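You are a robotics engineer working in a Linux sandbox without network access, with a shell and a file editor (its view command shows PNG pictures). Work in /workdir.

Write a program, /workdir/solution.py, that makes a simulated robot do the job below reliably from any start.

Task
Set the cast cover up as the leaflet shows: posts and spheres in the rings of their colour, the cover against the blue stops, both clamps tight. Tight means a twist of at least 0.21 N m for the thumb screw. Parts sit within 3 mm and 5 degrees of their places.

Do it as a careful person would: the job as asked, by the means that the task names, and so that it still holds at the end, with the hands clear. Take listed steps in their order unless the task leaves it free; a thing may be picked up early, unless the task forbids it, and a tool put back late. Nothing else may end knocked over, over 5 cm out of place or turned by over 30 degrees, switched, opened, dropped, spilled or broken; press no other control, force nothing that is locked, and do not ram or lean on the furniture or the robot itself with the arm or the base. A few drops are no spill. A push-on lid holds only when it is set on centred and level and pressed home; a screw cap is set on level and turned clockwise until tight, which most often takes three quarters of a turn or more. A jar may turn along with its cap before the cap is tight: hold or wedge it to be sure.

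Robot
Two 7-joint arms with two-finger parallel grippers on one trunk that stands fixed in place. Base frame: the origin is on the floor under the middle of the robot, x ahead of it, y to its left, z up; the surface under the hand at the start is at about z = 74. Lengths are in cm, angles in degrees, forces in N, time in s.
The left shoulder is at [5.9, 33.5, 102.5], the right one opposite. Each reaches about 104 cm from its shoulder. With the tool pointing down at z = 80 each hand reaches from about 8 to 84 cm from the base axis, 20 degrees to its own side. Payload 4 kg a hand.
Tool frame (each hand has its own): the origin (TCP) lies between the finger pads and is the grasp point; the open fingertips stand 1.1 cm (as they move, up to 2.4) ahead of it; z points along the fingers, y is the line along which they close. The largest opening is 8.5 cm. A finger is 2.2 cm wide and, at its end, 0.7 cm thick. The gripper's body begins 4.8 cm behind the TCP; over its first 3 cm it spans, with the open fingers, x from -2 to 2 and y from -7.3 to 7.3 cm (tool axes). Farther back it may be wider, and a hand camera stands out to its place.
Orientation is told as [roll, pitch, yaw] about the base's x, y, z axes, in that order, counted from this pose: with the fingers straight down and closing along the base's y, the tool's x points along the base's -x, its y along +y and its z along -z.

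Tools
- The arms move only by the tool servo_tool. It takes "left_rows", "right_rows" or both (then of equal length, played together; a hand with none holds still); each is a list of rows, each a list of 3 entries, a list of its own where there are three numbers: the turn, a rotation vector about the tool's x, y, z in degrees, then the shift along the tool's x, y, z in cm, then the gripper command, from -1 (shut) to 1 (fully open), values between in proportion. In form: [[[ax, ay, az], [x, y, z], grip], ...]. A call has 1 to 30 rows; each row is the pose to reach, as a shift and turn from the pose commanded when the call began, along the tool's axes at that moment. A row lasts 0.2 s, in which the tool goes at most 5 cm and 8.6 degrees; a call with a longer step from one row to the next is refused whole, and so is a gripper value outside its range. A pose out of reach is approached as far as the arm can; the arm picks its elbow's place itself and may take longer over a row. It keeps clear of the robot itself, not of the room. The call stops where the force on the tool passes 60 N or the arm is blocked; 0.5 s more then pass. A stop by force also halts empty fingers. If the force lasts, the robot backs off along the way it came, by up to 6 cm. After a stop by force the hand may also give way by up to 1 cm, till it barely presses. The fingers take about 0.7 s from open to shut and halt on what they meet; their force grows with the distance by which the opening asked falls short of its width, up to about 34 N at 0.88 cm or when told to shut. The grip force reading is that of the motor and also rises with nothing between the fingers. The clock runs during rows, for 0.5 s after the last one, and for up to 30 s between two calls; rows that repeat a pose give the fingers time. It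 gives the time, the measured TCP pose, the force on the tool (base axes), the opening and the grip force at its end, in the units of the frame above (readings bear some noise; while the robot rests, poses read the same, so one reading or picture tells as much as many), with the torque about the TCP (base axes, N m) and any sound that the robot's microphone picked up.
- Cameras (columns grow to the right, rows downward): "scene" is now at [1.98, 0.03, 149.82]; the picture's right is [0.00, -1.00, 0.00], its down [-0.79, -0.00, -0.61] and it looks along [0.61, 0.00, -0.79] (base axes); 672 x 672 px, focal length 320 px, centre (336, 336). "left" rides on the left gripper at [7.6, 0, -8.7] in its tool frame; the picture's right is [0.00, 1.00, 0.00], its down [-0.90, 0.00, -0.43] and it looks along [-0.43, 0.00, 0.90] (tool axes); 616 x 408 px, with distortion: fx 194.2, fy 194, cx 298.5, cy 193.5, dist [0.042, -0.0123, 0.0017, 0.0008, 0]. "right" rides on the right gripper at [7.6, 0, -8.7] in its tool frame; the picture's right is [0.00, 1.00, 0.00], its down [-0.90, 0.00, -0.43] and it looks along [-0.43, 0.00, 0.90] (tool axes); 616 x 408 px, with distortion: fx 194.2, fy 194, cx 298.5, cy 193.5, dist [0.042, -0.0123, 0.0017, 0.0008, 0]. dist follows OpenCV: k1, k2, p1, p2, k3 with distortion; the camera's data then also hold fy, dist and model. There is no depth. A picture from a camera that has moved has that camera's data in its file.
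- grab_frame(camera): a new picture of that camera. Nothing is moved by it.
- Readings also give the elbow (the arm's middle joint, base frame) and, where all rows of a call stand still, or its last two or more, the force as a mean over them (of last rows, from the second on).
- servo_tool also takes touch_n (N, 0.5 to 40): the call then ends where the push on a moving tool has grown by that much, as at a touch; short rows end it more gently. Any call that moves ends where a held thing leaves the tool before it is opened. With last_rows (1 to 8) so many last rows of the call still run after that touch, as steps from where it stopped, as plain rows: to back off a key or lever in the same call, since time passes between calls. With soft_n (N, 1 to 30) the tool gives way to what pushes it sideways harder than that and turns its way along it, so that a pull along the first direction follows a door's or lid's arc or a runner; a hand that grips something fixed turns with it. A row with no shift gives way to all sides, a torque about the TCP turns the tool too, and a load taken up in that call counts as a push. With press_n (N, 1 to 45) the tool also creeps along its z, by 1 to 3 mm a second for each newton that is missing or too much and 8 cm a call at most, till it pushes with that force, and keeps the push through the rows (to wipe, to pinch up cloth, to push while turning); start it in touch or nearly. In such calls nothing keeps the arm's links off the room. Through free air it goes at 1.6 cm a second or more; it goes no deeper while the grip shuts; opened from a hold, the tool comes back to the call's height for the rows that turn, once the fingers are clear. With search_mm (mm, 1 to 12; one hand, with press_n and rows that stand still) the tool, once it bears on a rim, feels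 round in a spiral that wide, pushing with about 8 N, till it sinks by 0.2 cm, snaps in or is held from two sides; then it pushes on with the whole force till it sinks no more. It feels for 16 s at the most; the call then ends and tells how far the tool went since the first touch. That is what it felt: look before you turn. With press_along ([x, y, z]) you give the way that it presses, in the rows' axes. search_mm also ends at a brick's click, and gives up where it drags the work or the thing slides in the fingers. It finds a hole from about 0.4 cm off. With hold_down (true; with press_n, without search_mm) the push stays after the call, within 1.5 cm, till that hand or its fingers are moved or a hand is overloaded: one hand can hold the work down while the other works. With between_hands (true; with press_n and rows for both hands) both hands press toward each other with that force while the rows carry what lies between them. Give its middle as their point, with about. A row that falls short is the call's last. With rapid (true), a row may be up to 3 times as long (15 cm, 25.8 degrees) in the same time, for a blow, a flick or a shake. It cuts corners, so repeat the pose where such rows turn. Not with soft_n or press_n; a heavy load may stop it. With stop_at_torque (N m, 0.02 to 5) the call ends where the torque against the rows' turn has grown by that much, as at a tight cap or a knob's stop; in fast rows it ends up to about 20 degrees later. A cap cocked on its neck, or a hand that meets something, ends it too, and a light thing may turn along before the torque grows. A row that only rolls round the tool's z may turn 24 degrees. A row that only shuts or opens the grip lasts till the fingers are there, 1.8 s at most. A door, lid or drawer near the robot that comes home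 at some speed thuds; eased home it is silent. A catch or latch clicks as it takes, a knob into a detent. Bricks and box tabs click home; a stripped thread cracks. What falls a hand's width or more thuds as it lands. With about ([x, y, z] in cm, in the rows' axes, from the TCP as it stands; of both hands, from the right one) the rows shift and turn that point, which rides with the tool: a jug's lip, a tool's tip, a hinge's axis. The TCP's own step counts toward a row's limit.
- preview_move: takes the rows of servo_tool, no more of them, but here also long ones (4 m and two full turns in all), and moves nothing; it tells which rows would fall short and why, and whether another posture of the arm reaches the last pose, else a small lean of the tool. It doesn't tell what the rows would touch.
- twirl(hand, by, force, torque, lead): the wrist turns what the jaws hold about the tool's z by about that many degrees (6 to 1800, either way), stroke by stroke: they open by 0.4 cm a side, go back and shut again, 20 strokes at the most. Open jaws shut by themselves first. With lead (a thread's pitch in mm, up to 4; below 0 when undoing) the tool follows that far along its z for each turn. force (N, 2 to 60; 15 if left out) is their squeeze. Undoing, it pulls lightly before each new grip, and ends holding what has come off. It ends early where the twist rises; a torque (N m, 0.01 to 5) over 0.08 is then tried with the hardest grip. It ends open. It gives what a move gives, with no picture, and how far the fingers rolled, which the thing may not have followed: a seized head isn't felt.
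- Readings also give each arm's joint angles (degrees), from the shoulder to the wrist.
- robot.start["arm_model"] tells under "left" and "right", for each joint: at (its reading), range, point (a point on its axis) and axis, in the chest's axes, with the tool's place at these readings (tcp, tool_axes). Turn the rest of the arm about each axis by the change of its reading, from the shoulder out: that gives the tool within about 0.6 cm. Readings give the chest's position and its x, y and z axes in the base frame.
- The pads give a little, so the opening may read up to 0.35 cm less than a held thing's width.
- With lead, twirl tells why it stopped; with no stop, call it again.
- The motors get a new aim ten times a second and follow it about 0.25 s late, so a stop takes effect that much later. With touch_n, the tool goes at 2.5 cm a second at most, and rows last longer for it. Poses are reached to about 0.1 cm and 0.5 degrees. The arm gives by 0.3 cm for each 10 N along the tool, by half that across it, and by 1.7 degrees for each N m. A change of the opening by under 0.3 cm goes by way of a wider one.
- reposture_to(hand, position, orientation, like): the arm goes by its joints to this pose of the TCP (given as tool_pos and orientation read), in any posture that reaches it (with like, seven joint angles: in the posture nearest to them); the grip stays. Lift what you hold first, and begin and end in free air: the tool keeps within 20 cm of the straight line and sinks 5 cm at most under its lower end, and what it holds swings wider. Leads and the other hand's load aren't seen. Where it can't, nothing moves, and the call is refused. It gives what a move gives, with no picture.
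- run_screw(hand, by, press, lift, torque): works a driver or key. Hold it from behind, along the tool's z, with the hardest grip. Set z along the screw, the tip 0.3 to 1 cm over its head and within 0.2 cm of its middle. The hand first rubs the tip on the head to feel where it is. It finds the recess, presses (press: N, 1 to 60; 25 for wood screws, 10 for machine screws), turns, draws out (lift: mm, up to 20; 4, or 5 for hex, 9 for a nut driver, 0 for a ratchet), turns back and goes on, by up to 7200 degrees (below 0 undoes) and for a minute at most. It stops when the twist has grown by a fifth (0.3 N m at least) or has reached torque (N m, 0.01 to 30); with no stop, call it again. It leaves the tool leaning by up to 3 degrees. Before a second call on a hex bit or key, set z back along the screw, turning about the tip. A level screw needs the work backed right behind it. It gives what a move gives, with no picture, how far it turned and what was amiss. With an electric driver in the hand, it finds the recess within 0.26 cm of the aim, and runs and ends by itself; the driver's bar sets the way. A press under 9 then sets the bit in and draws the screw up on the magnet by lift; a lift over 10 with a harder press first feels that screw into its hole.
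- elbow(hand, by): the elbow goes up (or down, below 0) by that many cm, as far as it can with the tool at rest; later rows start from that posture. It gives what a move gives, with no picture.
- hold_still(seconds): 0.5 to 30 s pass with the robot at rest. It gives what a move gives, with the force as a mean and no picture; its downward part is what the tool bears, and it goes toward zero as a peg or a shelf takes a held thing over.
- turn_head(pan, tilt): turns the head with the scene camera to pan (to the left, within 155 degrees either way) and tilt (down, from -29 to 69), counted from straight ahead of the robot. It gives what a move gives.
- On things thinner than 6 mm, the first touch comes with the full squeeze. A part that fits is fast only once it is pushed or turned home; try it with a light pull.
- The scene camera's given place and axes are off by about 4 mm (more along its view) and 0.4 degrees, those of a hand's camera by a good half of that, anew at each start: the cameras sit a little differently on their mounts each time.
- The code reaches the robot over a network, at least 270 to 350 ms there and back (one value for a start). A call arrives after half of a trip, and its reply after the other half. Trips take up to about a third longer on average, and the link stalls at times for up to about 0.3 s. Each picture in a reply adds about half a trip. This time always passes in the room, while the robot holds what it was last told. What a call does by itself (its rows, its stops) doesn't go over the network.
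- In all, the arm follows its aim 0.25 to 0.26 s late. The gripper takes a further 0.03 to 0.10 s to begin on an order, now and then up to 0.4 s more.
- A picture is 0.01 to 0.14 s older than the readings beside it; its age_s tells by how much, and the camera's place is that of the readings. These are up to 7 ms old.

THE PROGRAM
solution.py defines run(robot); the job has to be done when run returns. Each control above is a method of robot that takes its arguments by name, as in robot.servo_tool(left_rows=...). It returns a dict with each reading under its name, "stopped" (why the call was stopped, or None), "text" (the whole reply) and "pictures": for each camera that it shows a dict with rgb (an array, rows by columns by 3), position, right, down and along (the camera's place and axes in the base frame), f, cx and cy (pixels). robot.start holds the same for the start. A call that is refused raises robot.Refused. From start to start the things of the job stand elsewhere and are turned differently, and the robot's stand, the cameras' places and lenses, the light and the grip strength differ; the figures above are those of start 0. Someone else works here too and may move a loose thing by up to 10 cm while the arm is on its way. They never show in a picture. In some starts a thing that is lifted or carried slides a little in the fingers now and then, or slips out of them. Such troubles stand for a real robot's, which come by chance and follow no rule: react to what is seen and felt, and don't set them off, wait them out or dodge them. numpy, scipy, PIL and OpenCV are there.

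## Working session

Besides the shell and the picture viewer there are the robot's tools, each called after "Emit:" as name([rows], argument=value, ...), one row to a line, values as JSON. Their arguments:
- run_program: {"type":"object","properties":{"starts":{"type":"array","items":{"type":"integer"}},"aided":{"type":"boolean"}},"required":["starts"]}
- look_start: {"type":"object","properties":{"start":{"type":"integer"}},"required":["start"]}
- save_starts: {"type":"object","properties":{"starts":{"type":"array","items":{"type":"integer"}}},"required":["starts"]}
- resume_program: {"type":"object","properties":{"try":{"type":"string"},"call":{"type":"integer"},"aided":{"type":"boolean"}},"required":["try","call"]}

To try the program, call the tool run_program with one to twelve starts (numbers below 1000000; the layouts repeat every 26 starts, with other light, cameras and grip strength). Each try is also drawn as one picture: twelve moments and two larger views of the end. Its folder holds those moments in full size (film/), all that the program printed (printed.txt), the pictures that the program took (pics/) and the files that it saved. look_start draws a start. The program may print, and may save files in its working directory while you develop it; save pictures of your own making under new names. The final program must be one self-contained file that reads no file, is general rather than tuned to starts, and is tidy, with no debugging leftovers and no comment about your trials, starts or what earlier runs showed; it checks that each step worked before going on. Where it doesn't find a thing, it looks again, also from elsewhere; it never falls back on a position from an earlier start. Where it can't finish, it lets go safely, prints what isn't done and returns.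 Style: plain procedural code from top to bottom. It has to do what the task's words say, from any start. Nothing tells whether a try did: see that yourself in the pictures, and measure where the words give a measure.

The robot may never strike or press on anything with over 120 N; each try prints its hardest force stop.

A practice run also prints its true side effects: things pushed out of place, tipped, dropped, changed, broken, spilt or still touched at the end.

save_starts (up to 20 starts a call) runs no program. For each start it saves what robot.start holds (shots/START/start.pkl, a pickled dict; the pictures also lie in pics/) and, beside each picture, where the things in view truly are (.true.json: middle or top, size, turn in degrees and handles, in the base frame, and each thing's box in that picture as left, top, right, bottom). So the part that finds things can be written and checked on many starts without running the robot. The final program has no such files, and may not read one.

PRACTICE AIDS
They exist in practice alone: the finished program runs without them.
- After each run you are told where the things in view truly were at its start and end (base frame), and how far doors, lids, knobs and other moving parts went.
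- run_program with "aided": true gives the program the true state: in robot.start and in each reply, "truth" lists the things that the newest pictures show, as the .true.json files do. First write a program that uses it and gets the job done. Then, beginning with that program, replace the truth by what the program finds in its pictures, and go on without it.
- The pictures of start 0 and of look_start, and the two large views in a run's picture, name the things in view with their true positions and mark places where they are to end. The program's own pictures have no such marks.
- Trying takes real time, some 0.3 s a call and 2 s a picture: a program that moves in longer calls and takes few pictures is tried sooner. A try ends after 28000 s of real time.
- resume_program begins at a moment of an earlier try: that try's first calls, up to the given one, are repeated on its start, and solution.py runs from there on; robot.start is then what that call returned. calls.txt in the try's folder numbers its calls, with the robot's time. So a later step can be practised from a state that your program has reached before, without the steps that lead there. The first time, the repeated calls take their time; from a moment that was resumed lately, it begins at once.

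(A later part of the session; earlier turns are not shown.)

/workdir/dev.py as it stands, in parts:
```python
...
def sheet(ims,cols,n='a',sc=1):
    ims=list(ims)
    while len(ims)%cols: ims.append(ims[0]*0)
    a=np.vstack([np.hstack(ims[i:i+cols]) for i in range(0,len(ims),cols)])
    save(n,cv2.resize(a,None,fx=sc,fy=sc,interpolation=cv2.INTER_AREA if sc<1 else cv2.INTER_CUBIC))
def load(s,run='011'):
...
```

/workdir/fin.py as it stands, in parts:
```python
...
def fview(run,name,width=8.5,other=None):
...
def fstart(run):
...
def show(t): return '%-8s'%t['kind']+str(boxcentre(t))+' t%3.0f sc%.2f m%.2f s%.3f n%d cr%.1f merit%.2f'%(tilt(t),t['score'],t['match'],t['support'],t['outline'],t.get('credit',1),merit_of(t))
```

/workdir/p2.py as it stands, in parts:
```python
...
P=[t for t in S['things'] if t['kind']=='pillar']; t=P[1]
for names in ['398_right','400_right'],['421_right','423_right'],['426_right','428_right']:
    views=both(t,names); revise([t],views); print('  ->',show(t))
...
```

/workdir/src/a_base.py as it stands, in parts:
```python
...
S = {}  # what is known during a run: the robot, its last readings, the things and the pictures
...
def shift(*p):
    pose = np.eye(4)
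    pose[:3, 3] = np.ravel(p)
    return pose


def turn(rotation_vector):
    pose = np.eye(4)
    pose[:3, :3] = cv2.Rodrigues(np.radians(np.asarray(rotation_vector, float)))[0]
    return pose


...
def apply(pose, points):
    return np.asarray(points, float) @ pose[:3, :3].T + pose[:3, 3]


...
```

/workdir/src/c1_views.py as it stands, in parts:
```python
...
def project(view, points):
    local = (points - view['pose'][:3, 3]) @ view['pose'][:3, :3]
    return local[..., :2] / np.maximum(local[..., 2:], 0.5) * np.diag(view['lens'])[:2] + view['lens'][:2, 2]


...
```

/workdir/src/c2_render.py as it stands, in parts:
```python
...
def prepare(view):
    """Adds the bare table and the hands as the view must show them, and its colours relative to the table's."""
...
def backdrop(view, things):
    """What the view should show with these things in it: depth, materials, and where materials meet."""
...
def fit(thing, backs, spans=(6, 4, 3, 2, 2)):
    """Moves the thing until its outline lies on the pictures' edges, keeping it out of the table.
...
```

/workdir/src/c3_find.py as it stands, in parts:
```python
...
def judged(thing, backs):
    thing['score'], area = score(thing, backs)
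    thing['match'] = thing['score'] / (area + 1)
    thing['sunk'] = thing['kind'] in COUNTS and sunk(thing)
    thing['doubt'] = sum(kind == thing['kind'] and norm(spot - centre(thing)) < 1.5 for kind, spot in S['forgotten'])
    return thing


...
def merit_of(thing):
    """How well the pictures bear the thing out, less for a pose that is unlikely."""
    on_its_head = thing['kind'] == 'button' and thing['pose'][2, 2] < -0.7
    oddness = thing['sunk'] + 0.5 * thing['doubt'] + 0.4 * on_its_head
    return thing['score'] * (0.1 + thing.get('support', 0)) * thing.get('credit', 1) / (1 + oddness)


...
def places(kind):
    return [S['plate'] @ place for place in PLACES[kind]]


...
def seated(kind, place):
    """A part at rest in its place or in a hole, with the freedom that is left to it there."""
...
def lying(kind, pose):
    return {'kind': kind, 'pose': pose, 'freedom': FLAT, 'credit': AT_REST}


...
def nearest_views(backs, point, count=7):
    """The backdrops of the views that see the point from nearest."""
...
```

Emit:
run_program(starts=[398,442,471,505,534,568])

```text
start 398: the program ran to its end; ended at 1685 s after 713 calls; force stops 0; side effects: none; picture: runs/024_start398/film.png
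truly, at the start (base frame, cm): standoff middle [50.6, 48.8, 75.9], turned 111.0 degrees; rest button middle [45.4, 36.4, 75.0], turned -7.0 degrees; standoff middle [78.3, 0.8, 75.0], turned 78.0 degrees; rest button middle [77.7, 42.8, 75.0], turned -62.0 degrees; standoff middle [79.3, 16.2, 75.9], turned 154.0 degrees; rest button middle [49.6, 25.1, 75.0], turned 33.0 degrees; stop post middle [68.5, 47.9, 77.1], turned -65.0 degrees; stop post middle [61.2, 34.5, 77.8], turned -90.0 degrees; stop post middle [48.7, 17.1, 77.1], turned -18.0 degrees; datum sphere middle [45.7, -1.3, 77.3], turned 6.0 degrees; datum sphere middle [49.4, -26.7, 77.3], turned -161.0 degrees; datum sphere middle [61.7, -24.9, 78.0], turned -86.0 degrees; datum sphere middle [62.1, -30.1, 78.0], turned -86.0 degrees; cast gearbox cover middle [73.8, 33.7, 75.7], turned -90.0 degrees; heel pillar middle [74.0, -33.5, 77.3], turned -108.0 degrees; clamp strap middle [74.5, -10.0, 74.6], turned -120.0 degrees
truly, at the end (base frame, cm): standoff middle [58.0, 10.0, 76.2], turned 63.0 degrees; stop post middle [58.0, 14.0, 77.4], turned -133.0 degrees; datum sphere middle [70.0, 18.0, 77.6], turned -112.0 degrees; datum sphere middle [54.0, -6.0, 77.6], turned -165.0 degrees; datum sphere middle [54.0, 18.0, 77.6], turned -131.0 degrees; datum sphere middle [70.0, -6.0, 77.6], turned -176.0 degrees; cast gearbox cover middle [62.9, 6.2, 81.0], turned -90.0 degrees; heel pillar middle [62.0, -6.0, 77.6], turned -103.0 degrees; clamp strap middle [62.0, 14.3, 80.6], turned 90.0 degrees; heel pillar middle [62.0, 18.0, 77.6], turned 76.0 degrees; clamp strap middle [62.0, -2.3, 80.6], turned -90.0 degrees; thumb screw middle [62.0, -2.0, 79.0], turned -43.0 degrees; thumb screw middle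 [62.0, 14.0, 79.0], turned 103.0 degrees; standoff holder middle [55.9, 34.5, 75.0], turned -90.0 degrees; sphere holder middle [59.1, -25.1, 75.0], turned -86.0 degrees; clamp holder middle [73.0, -22.5, 75.8], turned -90.0 degrees
Done.

start 442: the program ran to its end; ended at 2122 s after 882 calls; force stops 0; side effects: none; picture: runs/024_start442/film.png
truly, at the start (base frame, cm): standoff middle [54.0, 39.7, 75.9], turned -21.0 degrees; rest button middle [54.7, 27.7, 75.0], turned 126.0 degrees; standoff middle [38.7, -13.0, 75.9], turned -129.0 degrees; rest button middle [33.2, 17.0, 75.0], turned 31.0 degrees; standoff middle [37.0, 13.0, 75.9], turned 115.0 degrees; rest button middle [67.2, -1.7, 74.8], turned -90.0 degrees; stop post middle [65.8, 35.3, 77.1], turned 79.0 degrees; stop post middle [51.2, 24.5, 77.8], turned -90.0 degrees; stop post middle [54.8, 21.9, 77.1], turned -65.0 degrees; datum sphere middle [37.5, -21.5, 77.3], turned -101.0 degrees; datum sphere middle [45.4, -37.7, 78.0], turned -90.0 degrees; datum sphere middle [47.7, -19.4, 77.3], turned 29.0 degrees; datum sphere middle [57.0, -34.9, 75.4], turned 44.0 degrees; cast gearbox cover middle [65.6, 23.9, 75.7], turned -98.0 degrees; heel pillar middle [60.5, -21.2, 77.3], turned 76.0 degrees; clamp strap middle [52.4, 1.2, 76.2], turned 164.0 degrees
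truly, at the end (base frame, cm): stop post middle [60.0, 0.0, 77.4], turned 122.0 degrees; stop post middle [60.0, -8.0, 77.5], turned -31.0 degrees; stop post middle [48.0, 4.0, 77.4], turned -128.0 degrees; datum sphere middle [60.0, -16.0, 77.6], turned -146.0 degrees; datum sphere middle [44.0, -16.0, 77.6], turned -90.0 degrees; datum sphere middle [44.0, 8.0, 77.6], turned -52.0 degrees; datum sphere middle [60.0, 8.0, 77.6], turned 117.0 degrees; cast gearbox cover middle [52.7, -3.7, 81.2], turned -90.0 degrees; heel pillar middle [52.0, -16.0, 77.6], turned -37.0 degrees; clamp strap middle [52.0, -12.3, 80.9], turned -90.0 degrees; heel pillar middle [52.0, 8.0, 77.6], turned 170.0 degrees; clamp strap middle [52.0, 4.3, 80.6], turned 90.0 degrees; thumb screw middle [52.0, -12.0, 79.8], turned -19.0 degrees; thumb screw middle [52.0, 4.0, 79.0], turned -139.0 degrees; standoff holder middle [46.0, 24.5, 75.0], turned -90.0 degrees; sphere holder middle [48.0, -32.5, 75.0], turned -90.0 degrees
Done.

start 471: the program ran to its end; ended at 1494 s after 615 calls; force stops 0; side effects: none; picture: runs/024_start471/film.png
truly, at the start (base frame, cm): standoff middle [36.7, -13.6, 75.9], turned -40.0 degrees; rest button middle [35.1, 14.7, 75.0], turned -174.0 degrees; standoff middle [38.8, 5.0, 75.9], turned -176.0 degrees; rest button middle [44.4, 9.5, 75.0], turned 81.0 degrees; standoff middle [67.2, 3.9, 75.0], turned -92.0 degrees; rest button middle [33.6, -6.7, 75.0], turned -26.0 degrees; stop post middle [42.5, 35.2, 77.1], turned 119.0 degrees; stop post middle [57.6, 21.5, 75.3], turned 100.0 degrees; stop post middle [50.8, 14.9, 77.8], turned -90.0 degrees; datum sphere middle [35.8, -43.4, 77.3], turned 9.0 degrees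; datum sphere middle [42.7, -55.5, 77.3], turned -17.0 degrees; datum sphere middle [50.6, -37.5, 78.0], turned -90.0 degrees; datum sphere middle [56.4, -48.8, 77.3], turned 98.0 degrees; cast gearbox cover middle [66.1, 18.8, 75.7], turned -93.0 degrees; heel pillar middle [36.7, 0.3, 75.0], turned -78.0 degrees; clamp strap middle [59.2, -17.0, 76.2], turned -158.0 degrees
truly, at the end (base frame, cm): stop post middle [48.0, -1.0, 77.4], turned -34.0 degrees; stop post middle [60.1, -5.0, 77.5], turned 18.0 degrees; stop post middle [60.1, -13.0, 77.5], turned 1.0 degrees; datum sphere middle [44.0, 3.0, 77.6], turned 21.0 degrees; datum sphere middle [60.0, -21.0, 77.6], turned -84.0 degrees; datum sphere middle [44.0, -21.0, 77.6], turned -71.0 degrees; datum sphere middle [60.0, 3.0, 77.6], turned 159.0 degrees; cast gearbox cover middle [52.9, -8.8, 81.0], turned -90.0 degrees; heel pillar middle [52.0, 3.0, 77.6], turned -38.0 degrees; clamp strap middle [52.0, -0.7, 80.6], turned 90.0 degrees; heel pillar middle [52.0, -21.0, 77.6], turned -10.0 degrees; clamp strap middle [52.0, -17.3, 80.6], turned -89.0 degrees; thumb screw middle [52.0, -1.0, 79.0], turned 31.0 degrees; thumb screw middle [52.0, -17.0, 79.0], turned 133.0 degrees; standoff holder middle [45.6, 20.1, 75.0], turned -90.0 degrees; sphere holder middle [48.0, -37.5, 75.0], turned -90.0 degrees
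Done.

start 505: the program ran to its end; ended at 1915 s after 825 calls; force stops 0; side effects: none; picture: runs/024_start505/film.png
truly, at the start (base frame, cm): standoff middle [44.7, 7.5, 75.0], turned 180.0 degrees; rest button middle [34.1, -1.1, 75.7], turned -22.0 degrees; standoff middle [28.0, 6.6, 75.0], turned 71.0 degrees; rest button middle [32.5, 32.8, 75.0], turned -103.0 degrees; standoff middle [27.9, 1.6, 75.9], turned -93.0 degrees; rest button middle [45.9, 30.1, 75.0], turned 111.0 degrees; stop post middle [39.4, 35.5, 77.1], turned -109.0 degrees; stop post middle [43.0, 17.3, 77.8], turned -91.0 degrees; stop post middle [42.9, 12.1, 77.8], turned -91.0 degrees; datum sphere middle [30.3, -23.2, 77.3], turned 75.0 degrees; datum sphere middle [28.1, -40.0, 77.3], turned -55.0 degrees; datum sphere middle [40.6, -37.5, 78.0], turned -90.0 degrees; datum sphere middle [40.6, -42.7, 78.0], turned -90.0 degrees; cast gearbox cover middle [56.1, 21.7, 75.7], turned -97.0 degrees; heel pillar middle [55.0, -19.8, 77.3], turned 146.0 degrees; clamp strap middle [47.2, -21.5, 76.2], turned 173.0 degrees
truly, at the end (base frame, cm): standoff middle [38.0, -5.0, 76.2], turned -110.0 degrees; stop post middle [38.0, -1.0, 77.4], turned 158.0 degrees; stop post middle [50.0, -5.0, 77.4], turned -90.0 degrees; stop post middle [50.0, -13.0, 77.4], turned -44.0 degrees; datum sphere middle [34.0, -21.0, 77.6], turned 47.0 degrees; datum sphere middle [34.0, 3.0, 77.6], turned 158.0 degrees; datum sphere middle [50.0, 3.0, 77.6], turned -116.0 degrees; datum sphere middle [50.0, -21.0, 77.6], turned -91.0 degrees; cast gearbox cover middle [42.8, -8.9, 81.0], turned -90.0 degrees; heel pillar middle [42.0, 3.0, 77.6], turned 86.0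 degrees; clamp strap middle [42.0, -0.7, 80.6], turned 90.0 degrees; heel pillar middle [42.0, -21.0, 77.6], turned -82.0 degrees; clamp strap middle [41.9, -17.4, 80.6], turned -89.0 degrees; thumb screw middle [42.0, -1.0, 79.0], turned -71.0 degrees; thumb screw middle [42.0, -17.0, 79.0], turned 136.0 degrees; clamp holder middle [53.0, -37.5, 75.8], turned -90.0 degrees
Done.

start 534: the program ran to its end; ended at 1737 s after 749 calls; force stops 0; side effects: none; picture: runs/024_start534/film.png
truly, at the start (base frame, cm): standoff middle [25.0, 25.4, 75.9], turned 0.0 degrees; rest button middle [44.4, 15.7, 75.0], turned 117.0 degrees; standoff middle [58.7, 36.9, 75.9], turned 69.0 degrees; rest button middle [48.4, 12.6, 74.8], turned -15.0 degrees; standoff middle [50.4, 16.2, 75.9], turned 82.0 degrees; rest button middle [23.8, -12.1, 75.0], turned -160.0 degrees; stop post middle [40.1, 37.3, 77.1], turned -67.0 degrees; stop post middle [41.2, 24.5, 77.8], turned -90.0 degrees; stop post middle [30.1, 0.9, 77.1], turned -145.0 degrees; datum sphere middle [36.9, -29.4, 78.0], turned -84.0 degrees; datum sphere middle [29.0, -38.4, 77.3], turned -124.0 degrees; datum sphere middle [42.1, -28.9, 78.0], turned -84.0 degrees; datum sphere middle [38.7, -42.1, 77.3], turned -109.0 degrees; cast gearbox cover middle [52.5, 25.5, 75.7], turned -176.0 degrees; heel pillar middle [57.0, -46.5, 77.3], turned 116.0 degrees; clamp strap middle [44.0, 2.7, 76.2], turned -86.0 degrees
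truly, at the end (base frame, cm): standoff middle [42.0, -8.0, 76.2], turned -151.0 degrees; standoff middle [38.0, 0.0, 76.2], turned -32.0 degrees; stop post middle [50.0, -8.0, 77.4], turned -95.0 degrees; stop post middle [38.0, 4.0, 77.5], turned 149.0 degrees; stop post middle [50.0, 0.0, 77.5], turned -173.0 degrees; datum sphere middle [34.0, 8.0, 77.6], turned 96.0 degrees; datum sphere middle [50.0, -16.0, 77.6], turned -121.0 degrees; datum sphere middle [50.0, 8.0, 77.6], turned 37.0 degrees; datum sphere middle [34.0, -16.0, 77.6], turned -156.0 degrees; cast gearbox cover middle [42.8, -3.8, 81.0], turned -90.0 degrees; heel pillar middle [42.0, 8.0, 77.6], turned -177.0 degrees; clamp strap middle [42.0, 4.3, 80.6], turned 90.0 degrees; heel pillar middle [42.0, -16.0, 77.6], turned -116.0 degrees; clamp strap middle [42.1, -12.3, 80.6], turned -90.0 degrees; thumb screw middle [42.0, 4.0, 79.0], turned -11.0 degrees; thumb screw middle [42.0, -12.0, 79.0], turned -168.0 degrees
Done.

start 568: the program ran to its end; ended at 1653 s after 695 calls; force stops 0; side effects: none; picture: runs/024_start568/film.png
truly, at the start (base frame, cm): standoff middle [61.2, 7.7, 75.9], turned 116.0 degrees; rest button middle [30.4, 12.7, 75.0], turned -74.0 degrees; standoff middle [53.5, 35.1, 75.1], turned -100.0 degrees; rest button middle [47.1, 44.7, 75.0], turned -148.0 degrees; standoff middle [35.0, 10.7, 75.9], turned -169.0 degrees; rest button middle [43.2, 1.0, 75.7], turned -121.0 degrees; stop post middle [35.4, 41.1, 77.1], turned 136.0 degrees; stop post middle [46.2, 29.5, 77.8], turned -90.0 degrees; stop post middle [43.2, 17.0, 75.0], turned 88.0 degrees; datum sphere middle [34.8, -26.4, 77.3], turned 103.0 degrees; datum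 sphere middle [33.1, -38.2, 77.3], turned -128.0 degrees; datum sphere middle [49.3, -34.6, 77.3], turned -119.0 degrees; datum sphere middle [50.5, -40.6, 77.3], turned -25.0 degrees; cast gearbox cover middle [62.0, 35.1, 75.7], turned 7.0 degrees; heel pillar middle [31.1, -20.2, 77.3], turned 1.0 degrees; clamp strap middle [56.7, -7.9, 76.2], turned -87.0 degrees
truly, at the end (base frame, cm): standoff middle [43.0, 5.0, 76.2], turned -131.0 degrees; stop post middle [43.0, 9.0, 77.4], turned -19.0 degrees; stop post middle [55.1, 5.0, 77.5], turned -121.0 degrees; stop post middle [55.1, -3.0, 77.5], turned -108.0 degrees; datum sphere middle [39.0, 13.0, 77.6], turned -91.0 degrees; datum sphere middle [39.0, -11.0, 77.6], turned -138.0 degrees; datum sphere middle [55.0, 13.0, 77.6], turned -165.0 degrees; datum sphere middle [55.0, -11.0, 77.6], turned -55.0 degrees; cast gearbox cover middle [47.9, 1.2, 81.0], turned -90.0 degrees; heel pillar middle [47.0, -11.0, 77.6], turned -52.0 degrees; clamp strap middle [46.9, 9.3, 80.6], turned 89.0 degrees; heel pillar middle [47.0, 13.0, 77.6], turned -10.0 degrees; clamp strap middle [47.0, -7.4, 80.6], turned -90.0 degrees; thumb screw middle [47.0, 9.0, 79.0], turned 10.0 degrees; thumb screw middle [47.0, -7.0, 79.0], turned 139.0 degrees; standoff holder middle [41.0, 29.5, 75.0], turned -90.0 degrees
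Done.
```

```bash
cd /workdir; cat > lst.py <<'E'
import glob,json,os,sys,numpy as np
run=sys.argv[1]
fs=sorted(glob.glob(f'runs/{run}/pics/*.json'),key=lambda g:int(os.path.basename(g).split('_')[0]))
calls=[l.split() for l in open(f'runs/{run}/calls.txt')]
g=[c for c in calls if c[3]=='grab_frame']
rows=[]
for f,c in list(zip(fs[3:],g)):
    j=json.load(open(f)); p=np.array(j['position']); a=np.array(j['along']); d=np.array(j['down'])
    z=0.9*a-0.43*d; x=-0.43*a-0.9*d; tcp=p-7.6*x+8.7*z
    rows.append((abs(p[2]-100)<0.6,os.path.basename(f)[:-5].replace('_left','L').replace('_right','R'),c[0],c[1],'%.0f,%.0f,%.0f'%tuple(tcp)))
i=0;out=[]
while i<len(rows):
    if all(r[0] for r in rows[i:i+20]) and len(rows[i:i+20])==20: out.append(f'\nSURVEY {rows[i][1]}..{rows[i+19][1]} (call {rows[i][2]})\n'); i+=20
    else: out.append(f'{rows[i][1]}#{rows[i][2]}({rows[i][4]})'); i+=1
print(' '.join(out)); print([c[:2] for c in calls if c[3]=='twirl'])
E
python lst.py 024_start442
```

```text
SURVEY 008L..041R (call 6)
 044L#36(48,-14,87) 046L#38(54,-9,88) 063L#51(47,40,86) 066L#53(52,9,87) 068L#55(50,2,87) 
SURVEY 085L..117R (call 69)
 120L#99(62,4,87) 122L#101(58,-2,87) 136L#113(63,45,86) 138L#115(61,42,87) 140L#117(54,40,87) 152L#127(56,-0,88) 153R#128(60,-17,85) 160L#134(56,0,87) 161R#135(60,-17,85) 163R#137(42,-20,87) 166R#140(39,-13,87) 179L#151(57,9,85) 180R#152(52,-8,88) 186L#158(57,10,85) 187R#159(52,-8,88) 191R#162(47,12,84) 193R#164(42,7,84) 208R#178(40,-55,82) 213R#182(48,-41,85) 215R#184(41,-41,85) 225L#193(57,16,85) 226R#194(49,-2,88) 232L#200(57,16,85) 233R#201(53,-8,83) 237R#204(27,13,86) 239R#206(33,18,86) 244L#210(61,21,85) 246L#212(61,28,85) 259L#224(54,0,87) 260R#225(61,-18,85) 266L#231(50,0,88) 267R#232(61,-18,85) 271R#235(63,-9,85) 273R#237(63,-2,85) 288R#251(70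,-14,85) 290R#253(63,-20,84) 292R#255(69,-21,81) 306L#268(53,17,85) 307R#269(46,0,87) 313L#275(53,17,85) 314R#276(41,-0,88) 318L#279(40,11,85) 320L#281(39,18,84) 
SURVEY 335L..363R (call 295)
 367R#326(36,11,86) 369R#328(33,17,86) 382R#341(40,-48,86) 387R#345(34,-57,81) 389R#347(40,-57,81) 399L#357(57,9,85) 400R#358(50,-8,87) 406L#364(57,9,85) 407R#365(46,-8,88) 410R#367(48,-2,90) 412R#369(51,-9,90) 414L#371(48,20,89) 416L#373(55,22,89) 427L#384(48,4,90) 428R#385(57,-11,86) 436L#392(49,4,89) 437R#393(57,-11,86) 439L#395(58,35,89) 441L#397(65,37,89) 451L#407(60,0,90) 452R#408(65,-18,86) 460L#415(58,1,88) 461R#416(65,-18,86) 463L#418(58,26,89) 465L#420(51,26,89) 475L#430(60,-8,90) 476R#431(60,-26,85) 483L#438(58,-7,89) 484R#439(60,-26,85) 487L#441(58,21,87) 489L#443(65,24,87) 498L#452(52,-4,88) 499R#453(53,-22,85) 510L#464(52,-4,93) 511R#465(53,-22,85) 514R#468(54,-24,88) 516R#470(61,-21,88) 524L#477(57,2,85) 525R#478(52,-16,89) 532L#485(57,2,85) 533R#486(52,-16,89) 535R#488(37,-30,88) 537R#490(40,-36,88) 549L#501(57,26,85) 550R#502(52,8,90) 556L#508(57,26,85) 557R#509(51,9,88) 559L#511(50,33,85) 561L#513(50,40,85) 571L#523(52,6,87) 572R#524(57,-10,85) 579L#531(52,9,91) 580R#532(57,-10,85) 583L#534(65,37,85) 585L#536(61,42,86) 595L#546(52,-11,87) 596R#547(57,-34,85) 602L#553(52,-11,92) 603R#554(57,-34,85) 606R#557(68,-31,85) 608R#559(75,-32,86) 619L#569(57,22,89) 620R#570(53,3,93) 629L#579(57,22,89) 630R#580(57,-4,89) 632R#582(66,-40,86) 634R#584(72,-36,86) 650R#599(61,-50,86) 652R#601(62,-58,85) 654R#603(57,-53,85) 664L#613(57,5,89) 665R#614(52,-13,93) 674L#623(57,5,89) 675R#624(52,-21,89) 688L#635(57,22,85) 689R#636(52,4,94) 700L#646(57,6,88) 701R#647(52,-12,94) 703R#649(45,-31,90) 705R#651(45,-38,90) 716L#662(49,1,86) 717R#663(44,-16,90) 723L#669(49,1,86) 724R#670(44,-16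,90) 726R#672(39,-14,89) 728R#674(39,-22,89) 737L#682(65,2,86) 738R#683(60,-16,90) 745L#690(65,2,86) 746R#691(61,-17,89) 748R#693(54,-20,90) 750R#695(48,-19,90) 759L#704(48,25,87) 760R#705(44,8,91) 767L#712(48,25,87) 768R#713(44,8,90) 770R#715(57,-31,86) 772R#717(56,-37,86) 785R#729(56,-46,86) 788R#732(49,-38,83) 790R#734(56,-38,83) 799L#743(60,26,86) 800R#744(60,7,91) 807L#751(60,26,86) 808R#752(62,1,88) 
SURVEY 814L..842R (call 758)
 845R#788(45,-20,89) 847R#790(52,-20,90) 
SURVEY 871L..900R (call 813)
 902R#843(50,-23,90) 904R#845(56,-19,90) 
SURVEY 910L..938R (call 851)

[['629', '1377.8'], ['630', '1437.5'], ['631', '1490.3'], ['641', '1572.0'], ['642', '1601.0'], ['804', '1938.7'], ['805', '1989.4']]
```

View /workdir/runs/024_start442/film.png

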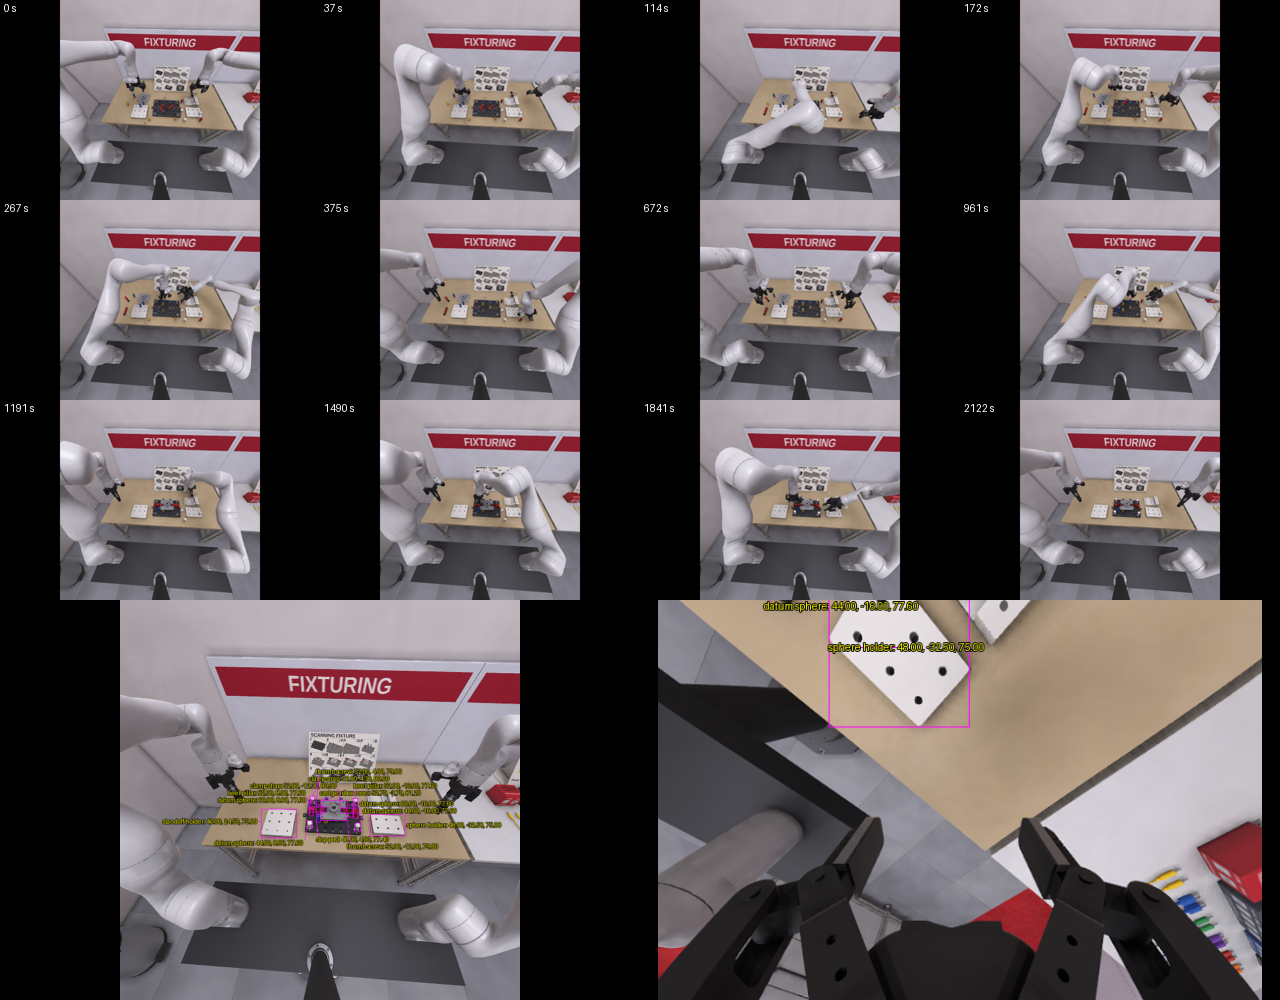

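```bash
cd /workdir; cat > p4.py <<'E'
from fin import *
run='024_start442'; V=fstart(run); P=S['plate']; print(P[:3,3])
g=[apply(p,[0,0,0]) for p in places('button')]; print(g)
def crop(n,pt,h=3.2,w=8.5):
    v=fview(run,n); c=project(v,np.array(pt,float)); r=h*194/((np.array(pt)-v['pose'][:3,3])@v['pose'][:3,2])
    sc=130/r; M=np.float32([[sc,0,130-c[0]*sc],[0,sc,130-c[1]*sc]])
    a=np.ascontiguousarray(cv2.warpAffine(v['rgb'],M,(260,260),flags=cv2.INTER_CUBIC).clip(0,255).astype(np.uint8)); cv2.putText(a,n,(3,14),0,0.5,(255,255,0),1); return a
ims=[crop(n,(33.2,17,75)) for n in ('237_right','239_right','318_left','320_left','367_right','369_right')]
ims+=[crop('382_right',(40,-53,75),6),crop('387_right',(40,-53,75),6),crop('389_right',(40,-53,75),6),crop('399_left',(52,-8,85.5)),crop('400_right',(52,-8,85.5)),crop('406_left',g[2])]
ims+=[crop(n,g[2]) for n in ('407_right','410_right','412_right','428_right','437_right','452_right')]
ims+=[crop(n,g[2],6) for n in ('476_right','484_right','499_right','511_right','596_right','603_right')]
sheet(ims,6)
E
python p4.py
```

```text
[52.   -3.99 75.6 ]
[array([48.01,  0.02, 78.1 ]), array([56.01,  0.01, 78.1 ]), array([52.  , -7.99, 78.1 ])]
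```

View /workdir/v/a.png

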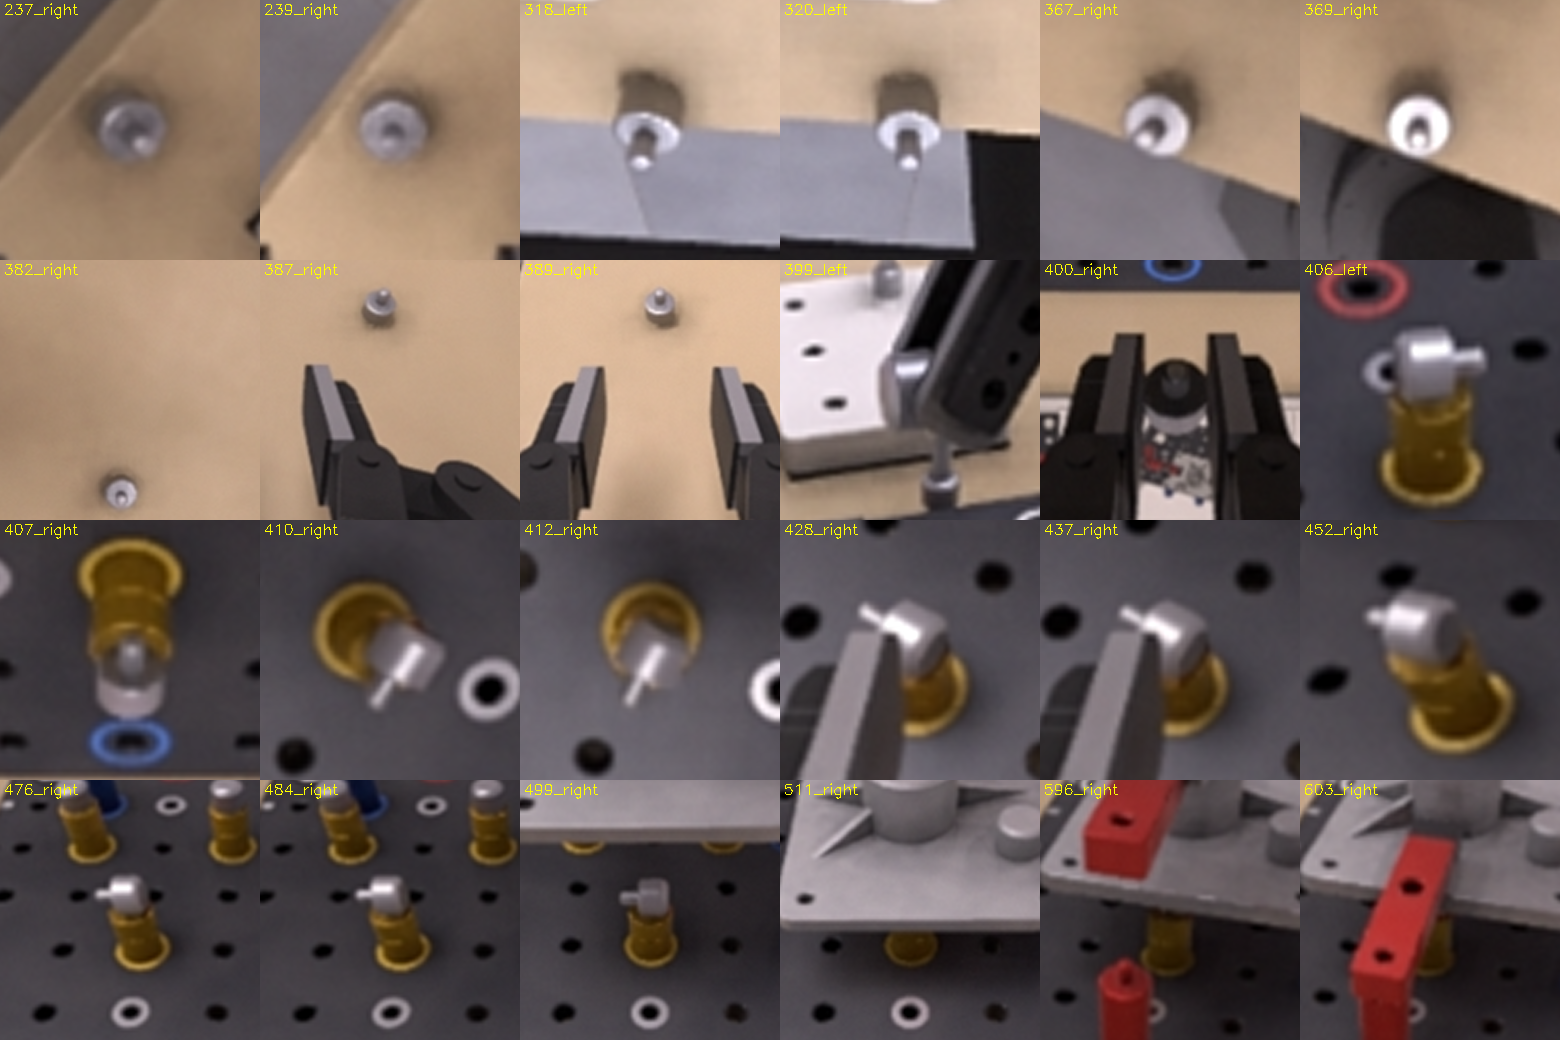

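```bash
cd /workdir; sed -n 1,72p src/b_models.py | cut -c1-200 | sed -n 3,45p; sed -n 78,79p src/b_models.py; sed -n 99,109p src/c2_render.py; cat > p5.py <<'E'
from fin import *
run='024_start442'; V=fstart(run)
mid=np.array([0,0,0.475])
def hyps(c,base):
    out=[('up',lying('button',shift(c[0],c[1],base+0.8))),('head',lying('button',shift(c[0],c[1],base+1.25)@turn(180*Y)))]
    out+=[('ly%d'%a,lying('button',shift(c[0],c[1],base+0.8)@turn(Z*a)@turn(Y*90)@shift(-mid))) for a in range(0,360,45)]
    return out
def test(names,c,base=None,extra=[]):
    views=[prepare(fview(run,n,4.6)) for n in names] if isinstance(names,list) else names[0]
    backs=nearest_views([backdrop(v,S['things']) for v in views],np.r_[c,75 if base is None else base+1])
    res=[(k,judged(fit(fit(g,backs),backs),backs)) for k,g in hyps(c,S['table'] if base is None else base)+extra]
    print(names if isinstance(names,list) else 'survey')
    ly=max(res[2:10],key=lambda r:merit_of(r[1]))
    for k,t in res[:2]+[ly]+res[10:]: print('   %-6s'%k,show(t),'raw %.2f'%(t['score']*(0.1+t['support'])))
test((V,),(33.2,17))
for names in ['237_right','239_right'],['318_left','320_left'],['367_right','369_right']: test(names,(33.2,17))
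for names in ['382_right'],['387_right','389_right']:
    v=fview(run,names[-1]); px=np.array([[298.,160]])
S['things']+=[seated('standoff',p) for p in places('standoff')]
for names in ['406_left','407_right'],['410_right','412_right'],['476_right'],['452_right']: test(names,(52,-8),78.1,[('seat',seated('button',places('button')[2]))])
for names in ['266_left','267_right'],['476_right']: test(names,(56,0),78.1,[('seat',seated('button',places('button')[1]))])
for names in ['313_left','314_right'],['476_right']: test(names,(48,0),78.1,[('seat',seated('button',places('button')[0]))])
E
export OMP_NUM_THREADS=1; python p5.py
```

```text
# ---------------------------------------------------------------- the things, as convex pieces

# Log brightness against the table, red against blue, green against both: their means and spreads.
COLOURS = {
    'table': ((-0.03, 0.149, -0.011), (0.16, 0.012, 0.005)),
    'plate': ((-0.82, -0.042, 0.022), (0.2, 0.018, 0.008)),
    'white': ((0.24, 0.008, 0.003), (0.14, 0.014, 0.005)),
    'cast': ((-0.1, -0.02, 0.011), (0.16, 0.014, 0.006)),
    'cast side': ((-0.42, -0.01, 0.008), (0.24, 0.018, 0.006)),
    'steel': ((-0.05, -0.008, 0.012), (0.28, 0.025, 0.008)),
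    'black': ((-1.2, -0.015, 0.015), (0.38, 0.03, 0.01)),
    'gloss': ((-1.42, 0.07, 0.006), (0.28, 0.042, 0.007)),
    'gold': ((-0.45, 0.56, -0.095), (0.3, 0.1, 0.025)),
    'blue': ((-0.62, -0.42, 0.095), (0.25, 0.09, 0.022)),
    'red': ((-0.7, 0.51, 0.32), (0.32, 0.08, 0.055)),
    'hole': ((-0.9, 0.02, 0.003), (0.45, 0.035, 0.01)),
    'void': ((-1.5, 0.3, 0.1), (0.45, 0.25, 0.15)),
    'shade': ((-0.45, 0.062, 0.0), (0.33, 0.03, 0.006)),
    'mirror': ((-0.5, 0.02, 0.006), (0.35, 0.035, 0.009)),
    'mirrored table': ((-0.37, 0.108, -0.005), (0.18, 0.018, 0.006)),
    'print': ((-0.3, 0.0, 0.01), (0.6, 0.1, 0.04)),
    'room': ((-0.3, 0.0, 0.01), (0.6, 0.1, 0.04)),
    'robot': ((0, 0, 0), (1, 1, 1)),
}
MATERIAL = {name: i for i, name in enumerate(COLOURS)}
COLOUR_MEANS, COLOUR_SPREADS = np.array(list(COLOURS.values()), np.float32).transpose(1, 0, 2)
COLOUR_PEAKS = -np.log(COLOUR_SPREADS).sum(1)
# How a metal looks where it mirrors what is above, and where it mirrors the ground.
LOOKS = {MATERIAL[name]: (MATERIAL[up], MATERIAL[down]) for name, up, down in
         (('steel', 'steel', 'mirror'), ('mirror', 'steel', 'mirror'), ('plate', 'plate', 'gloss'), ('cast', 'cast', 'cast side'))}
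TABLE_TINT = np.float32([1.12, 1.0, 0.82])


def piece(points, material):
    points = np.array(points, float)
    planes = np.unique(ConvexHull(points).equations.round(5), axis=0)
    return {'points': points, 'planes': planes, 'material': MATERIAL[material]}


def box(xs, ys, zs, material):
    return piece([(x, y, z) for x in xs for y in ys for z in zs], material)


    'button': [rod(0.8, (0, 0.95), 'mirror'), rod(0.8, (0.95, 1.25), 'steel', chamfer=0.25), rod(0.8, (-0.01, 0.02), 'steel'),
               rod(0.3, (-0.85, 0), 'mirror')],
def evidence(back, where, material):
    """From -1 to 1: how much better the material explains these pixels than the backdrop does."""
    colours = back['view']['colour'][where]
    low, high = back['range'][0][where], back['range'][1][where]
    rival = np.maximum(likelihood(colours, low), likelihood(colours, high))
    own = likeness(colours, material)
    odds = own - np.maximum(rival, back['view']['other'][where])
    odds = np.where(material == MATERIAL['mirror'], np.minimum(odds, np.maximum(own - likelihood(colours, MATERIAL['steel']) + 2, -1)), odds)
    odds = np.where(low == high, odds, np.minimum(odds, np.maximum(odds - 4, 0)))
    odds = np.where(high == MATERIAL['room'], np.minimum(odds + 3, 0.3), odds)
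    return np.where(high == MATERIAL['robot'], 0, np.tanh(odds / 3))
survey
   up     button  [33.09 17.15 75.  ] t  0 sc10.60 m0.47 s0.238 n367 cr1.2 merit4.30 raw 3.58
   head   button  [33.17 17.09 75.05] t180 sc13.37 m0.59 s0.255 n355 cr1.2 merit4.07 raw 4.75
   ly315  button  [32.81 17.4  74.8 ] t 90 sc14.69 m0.63 s0.200 n340 cr1.2 merit5.28 raw 4.40
['237_right', '239_right']
   up     button  [33.11 17.12 75.  ] t  0 sc3.61 m0.61 s0.294 n118 cr1.2 merit1.71 raw 1.42
   head   button  [33.18 17.05 75.05] t180 sc4.17 m0.71 s0.517 n116 cr1.2 merit2.20 raw 2.57
   ly0    button  [32.87 17.03 74.8 ] t 90 sc3.25 m0.51 s0.293 n111 cr1.2 merit1.54 raw 1.28
['318_left', '320_left']
   up     button  [32.85 17.04 75.  ] t  0 sc0.74 m0.12 s0.184 n110 cr1.2 merit0.25 raw 0.21
   head   button  [32.27 17.09 75.05] t180 sc0.79 m0.12 s0.154 n102 cr1.2 merit0.17 raw 0.20
   ly225  button  [32.56 17.37 74.8 ] t 90 sc1.19 m0.19 s0.151 n107 cr1.2 merit0.36 raw 0.30
['367_right', '369_right']
   up     button  [33.09 17.31 75.  ] t  0 sc3.17 m0.54 s0.320 n119 cr1.2 merit1.60 raw 1.33
   head   button  [32.92 17.32 75.05] t180 sc3.10 m0.53 s0.233 n119 cr1.2 merit0.88 raw 1.03
   ly0    button  [32.6  17.33 74.8 ] t 90 sc3.24 m0.51 s0.220 n110 cr1.2 merit1.24 raw 1.04
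['406_left', '407_right']
   up     button  [51.55 -7.98 79.1 ] t  0 sc0.33 m0.05 s0.284 n105 cr1.2 merit0.15 raw 0.13
   head   button  [52.16 -7.99 79.15] t180 sc0.88 m0.13 s0.372 n97 cr1.2 merit0.36 raw 0.42
   ly0    button  [51.83 -7.95 78.9 ] t 90 sc2.19 m0.35 s0.434 n100 cr1.2 merit1.40 raw 1.17
   seat   button  [52.02 -8.   78.3 ] t  0 sc0.94 m0.16 s0.182 n92 cr1.2 merit0.32 raw 0.27
['410_right', '412_right']
   up     button  [52.09 -7.9  79.1 ] t  0 sc2.60 m0.47 s0.260 n120 cr1.2 merit1.12 raw 0.94
   head   button  [52.07 -8.01 79.15] t180 sc2.44 m0.44 s0.334 n119 cr1.2 merit0.91 raw 1.06
   ly0    button  [51.73 -7.95 78.9 ] t 90 sc3.13 m0.51 s0.298 n100 cr1.2 merit1.49 raw 1.25
   seat   button  [52.01 -8.02 78.3 ] t  0 sc2.76 m0.49 s0.310 n114 cr1.2 merit1.36 raw 1.13
['476_right']
   up     button  [52.31 -8.61 79.1 ] t  0 sc0.81 m0.21 s0.237 n50 cr1.2 merit0.33 raw 0.27
   head   button  [52.09 -7.88 79.15] t180 sc0.66 m0.17 s0.313 n45 cr1.2 merit0.23 raw 0.27
   ly0    button  [51.82 -7.92 78.9 ] t 90 sc1.54 m0.39 s0.357 n47 cr1.2 merit0.84 raw 0.70
   seat   button  [51.99 -7.98 78.3 ] t  0 sc0.66 m0.18 s0.149 n42 cr1.2 merit0.20 raw 0.17
['452_right']
   up     button  [52.34 -8.22 79.1 ] t  0 sc0.95 m0.25 s0.259 n55 cr1.2 merit0.41 raw 0.34
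   head   button  [52.04 -7.95 79.15] t180 sc0.77 m0.20 s0.278 n51 cr1.2 merit0.25 raw 0.29
   ly0    button  [51.84 -7.93 78.9 ] t 90 sc1.56 m0.40 s0.381 n52 cr1.2 merit0.90 raw 0.75
   seat   button  [51.99 -7.97 78.3 ] t  0 sc0.95 m0.26 s0.185 n48 cr1.2 merit0.33 raw 0.27
['266_left', '267_right']
   up     button  [55.93  0.12 79.1 ] t  0 sc-1.19 m-0.19 s0.166 n104 cr1.2 merit-0.38 raw -0.32
   head   button  [55.91  0.04 79.15] t180 sc0.74 m0.11 s0.284 n101 cr1.2 merit0.24 raw 0.29
   ly180  button  [56.28  0.02 78.9 ] t 90 sc1.28 m0.20 s0.258 n105 cr1.2 merit0.55 raw 0.46
   seat   button  [56.02  0.03 78.3 ] t  0 sc1.61 m0.26 s0.414 n92 cr1.2 merit0.99 raw 0.83
['476_right']
   up     button  [56.17 -1.14 79.1 ] t  0 sc0.41 m0.10 s0.311 n44 cr1.2 merit0.20 raw 0.17
   head   button  [56.04 -0.24 79.15] t180 sc0.29 m0.07 s0.297 n41 cr1.2 merit0.10 raw 0.11
   ly315  button  [55.99 -0.08 78.9 ] t 90 sc0.70 m0.18 s0.293 n45 cr1.2 merit0.33 raw 0.28
   seat   button  [56.    0.02 78.3 ] t  0 sc0.74 m0.20 s0.272 n36 cr1.2 merit0.33 raw 0.28
['313_left', '314_right']
   up     button  [47.99 -0.02 79.1 ] t  0 sc-1.13 m-0.18 s0.162 n103 cr1.2 merit-0.35 raw -0.29
   head   button  [47.92  0.06 79.15] t180 sc0.97 m0.15 s0.261 n99 cr1.2 merit0.30 raw 0.35
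   ly180  button  [48.05  0.01 78.9 ] t 90 sc1.52 m0.24 s0.292 n107 cr1.2 merit0.71 raw 0.59
   seat   button  [48.03  0.02 78.3 ] t  0 sc2.34 m0.39 s0.451 n91 cr1.2 merit1.54 raw 1.29
['476_right']
   up     button  [47.79  0.46 79.1 ] t  0 sc-0.60 m-0.14 s0.264 n44 cr1.2 merit-0.26 raw -0.22
   head   button  [48.16 -0.16 79.15] t180 sc0.15 m0.03 s0.306 n43 cr1.2 merit0.05 raw 0.06
   ly0    button  [47.81  0.35 78.9 ] t 90 sc0.61 m0.15 s0.235 n46 cr1.2 merit0.25 raw 0.21
   seat   button  [48.01  0.03 78.3 ] t  0 sc0.45 m0.11 s0.209 n38 cr1.2 merit0.17 raw 0.14
```

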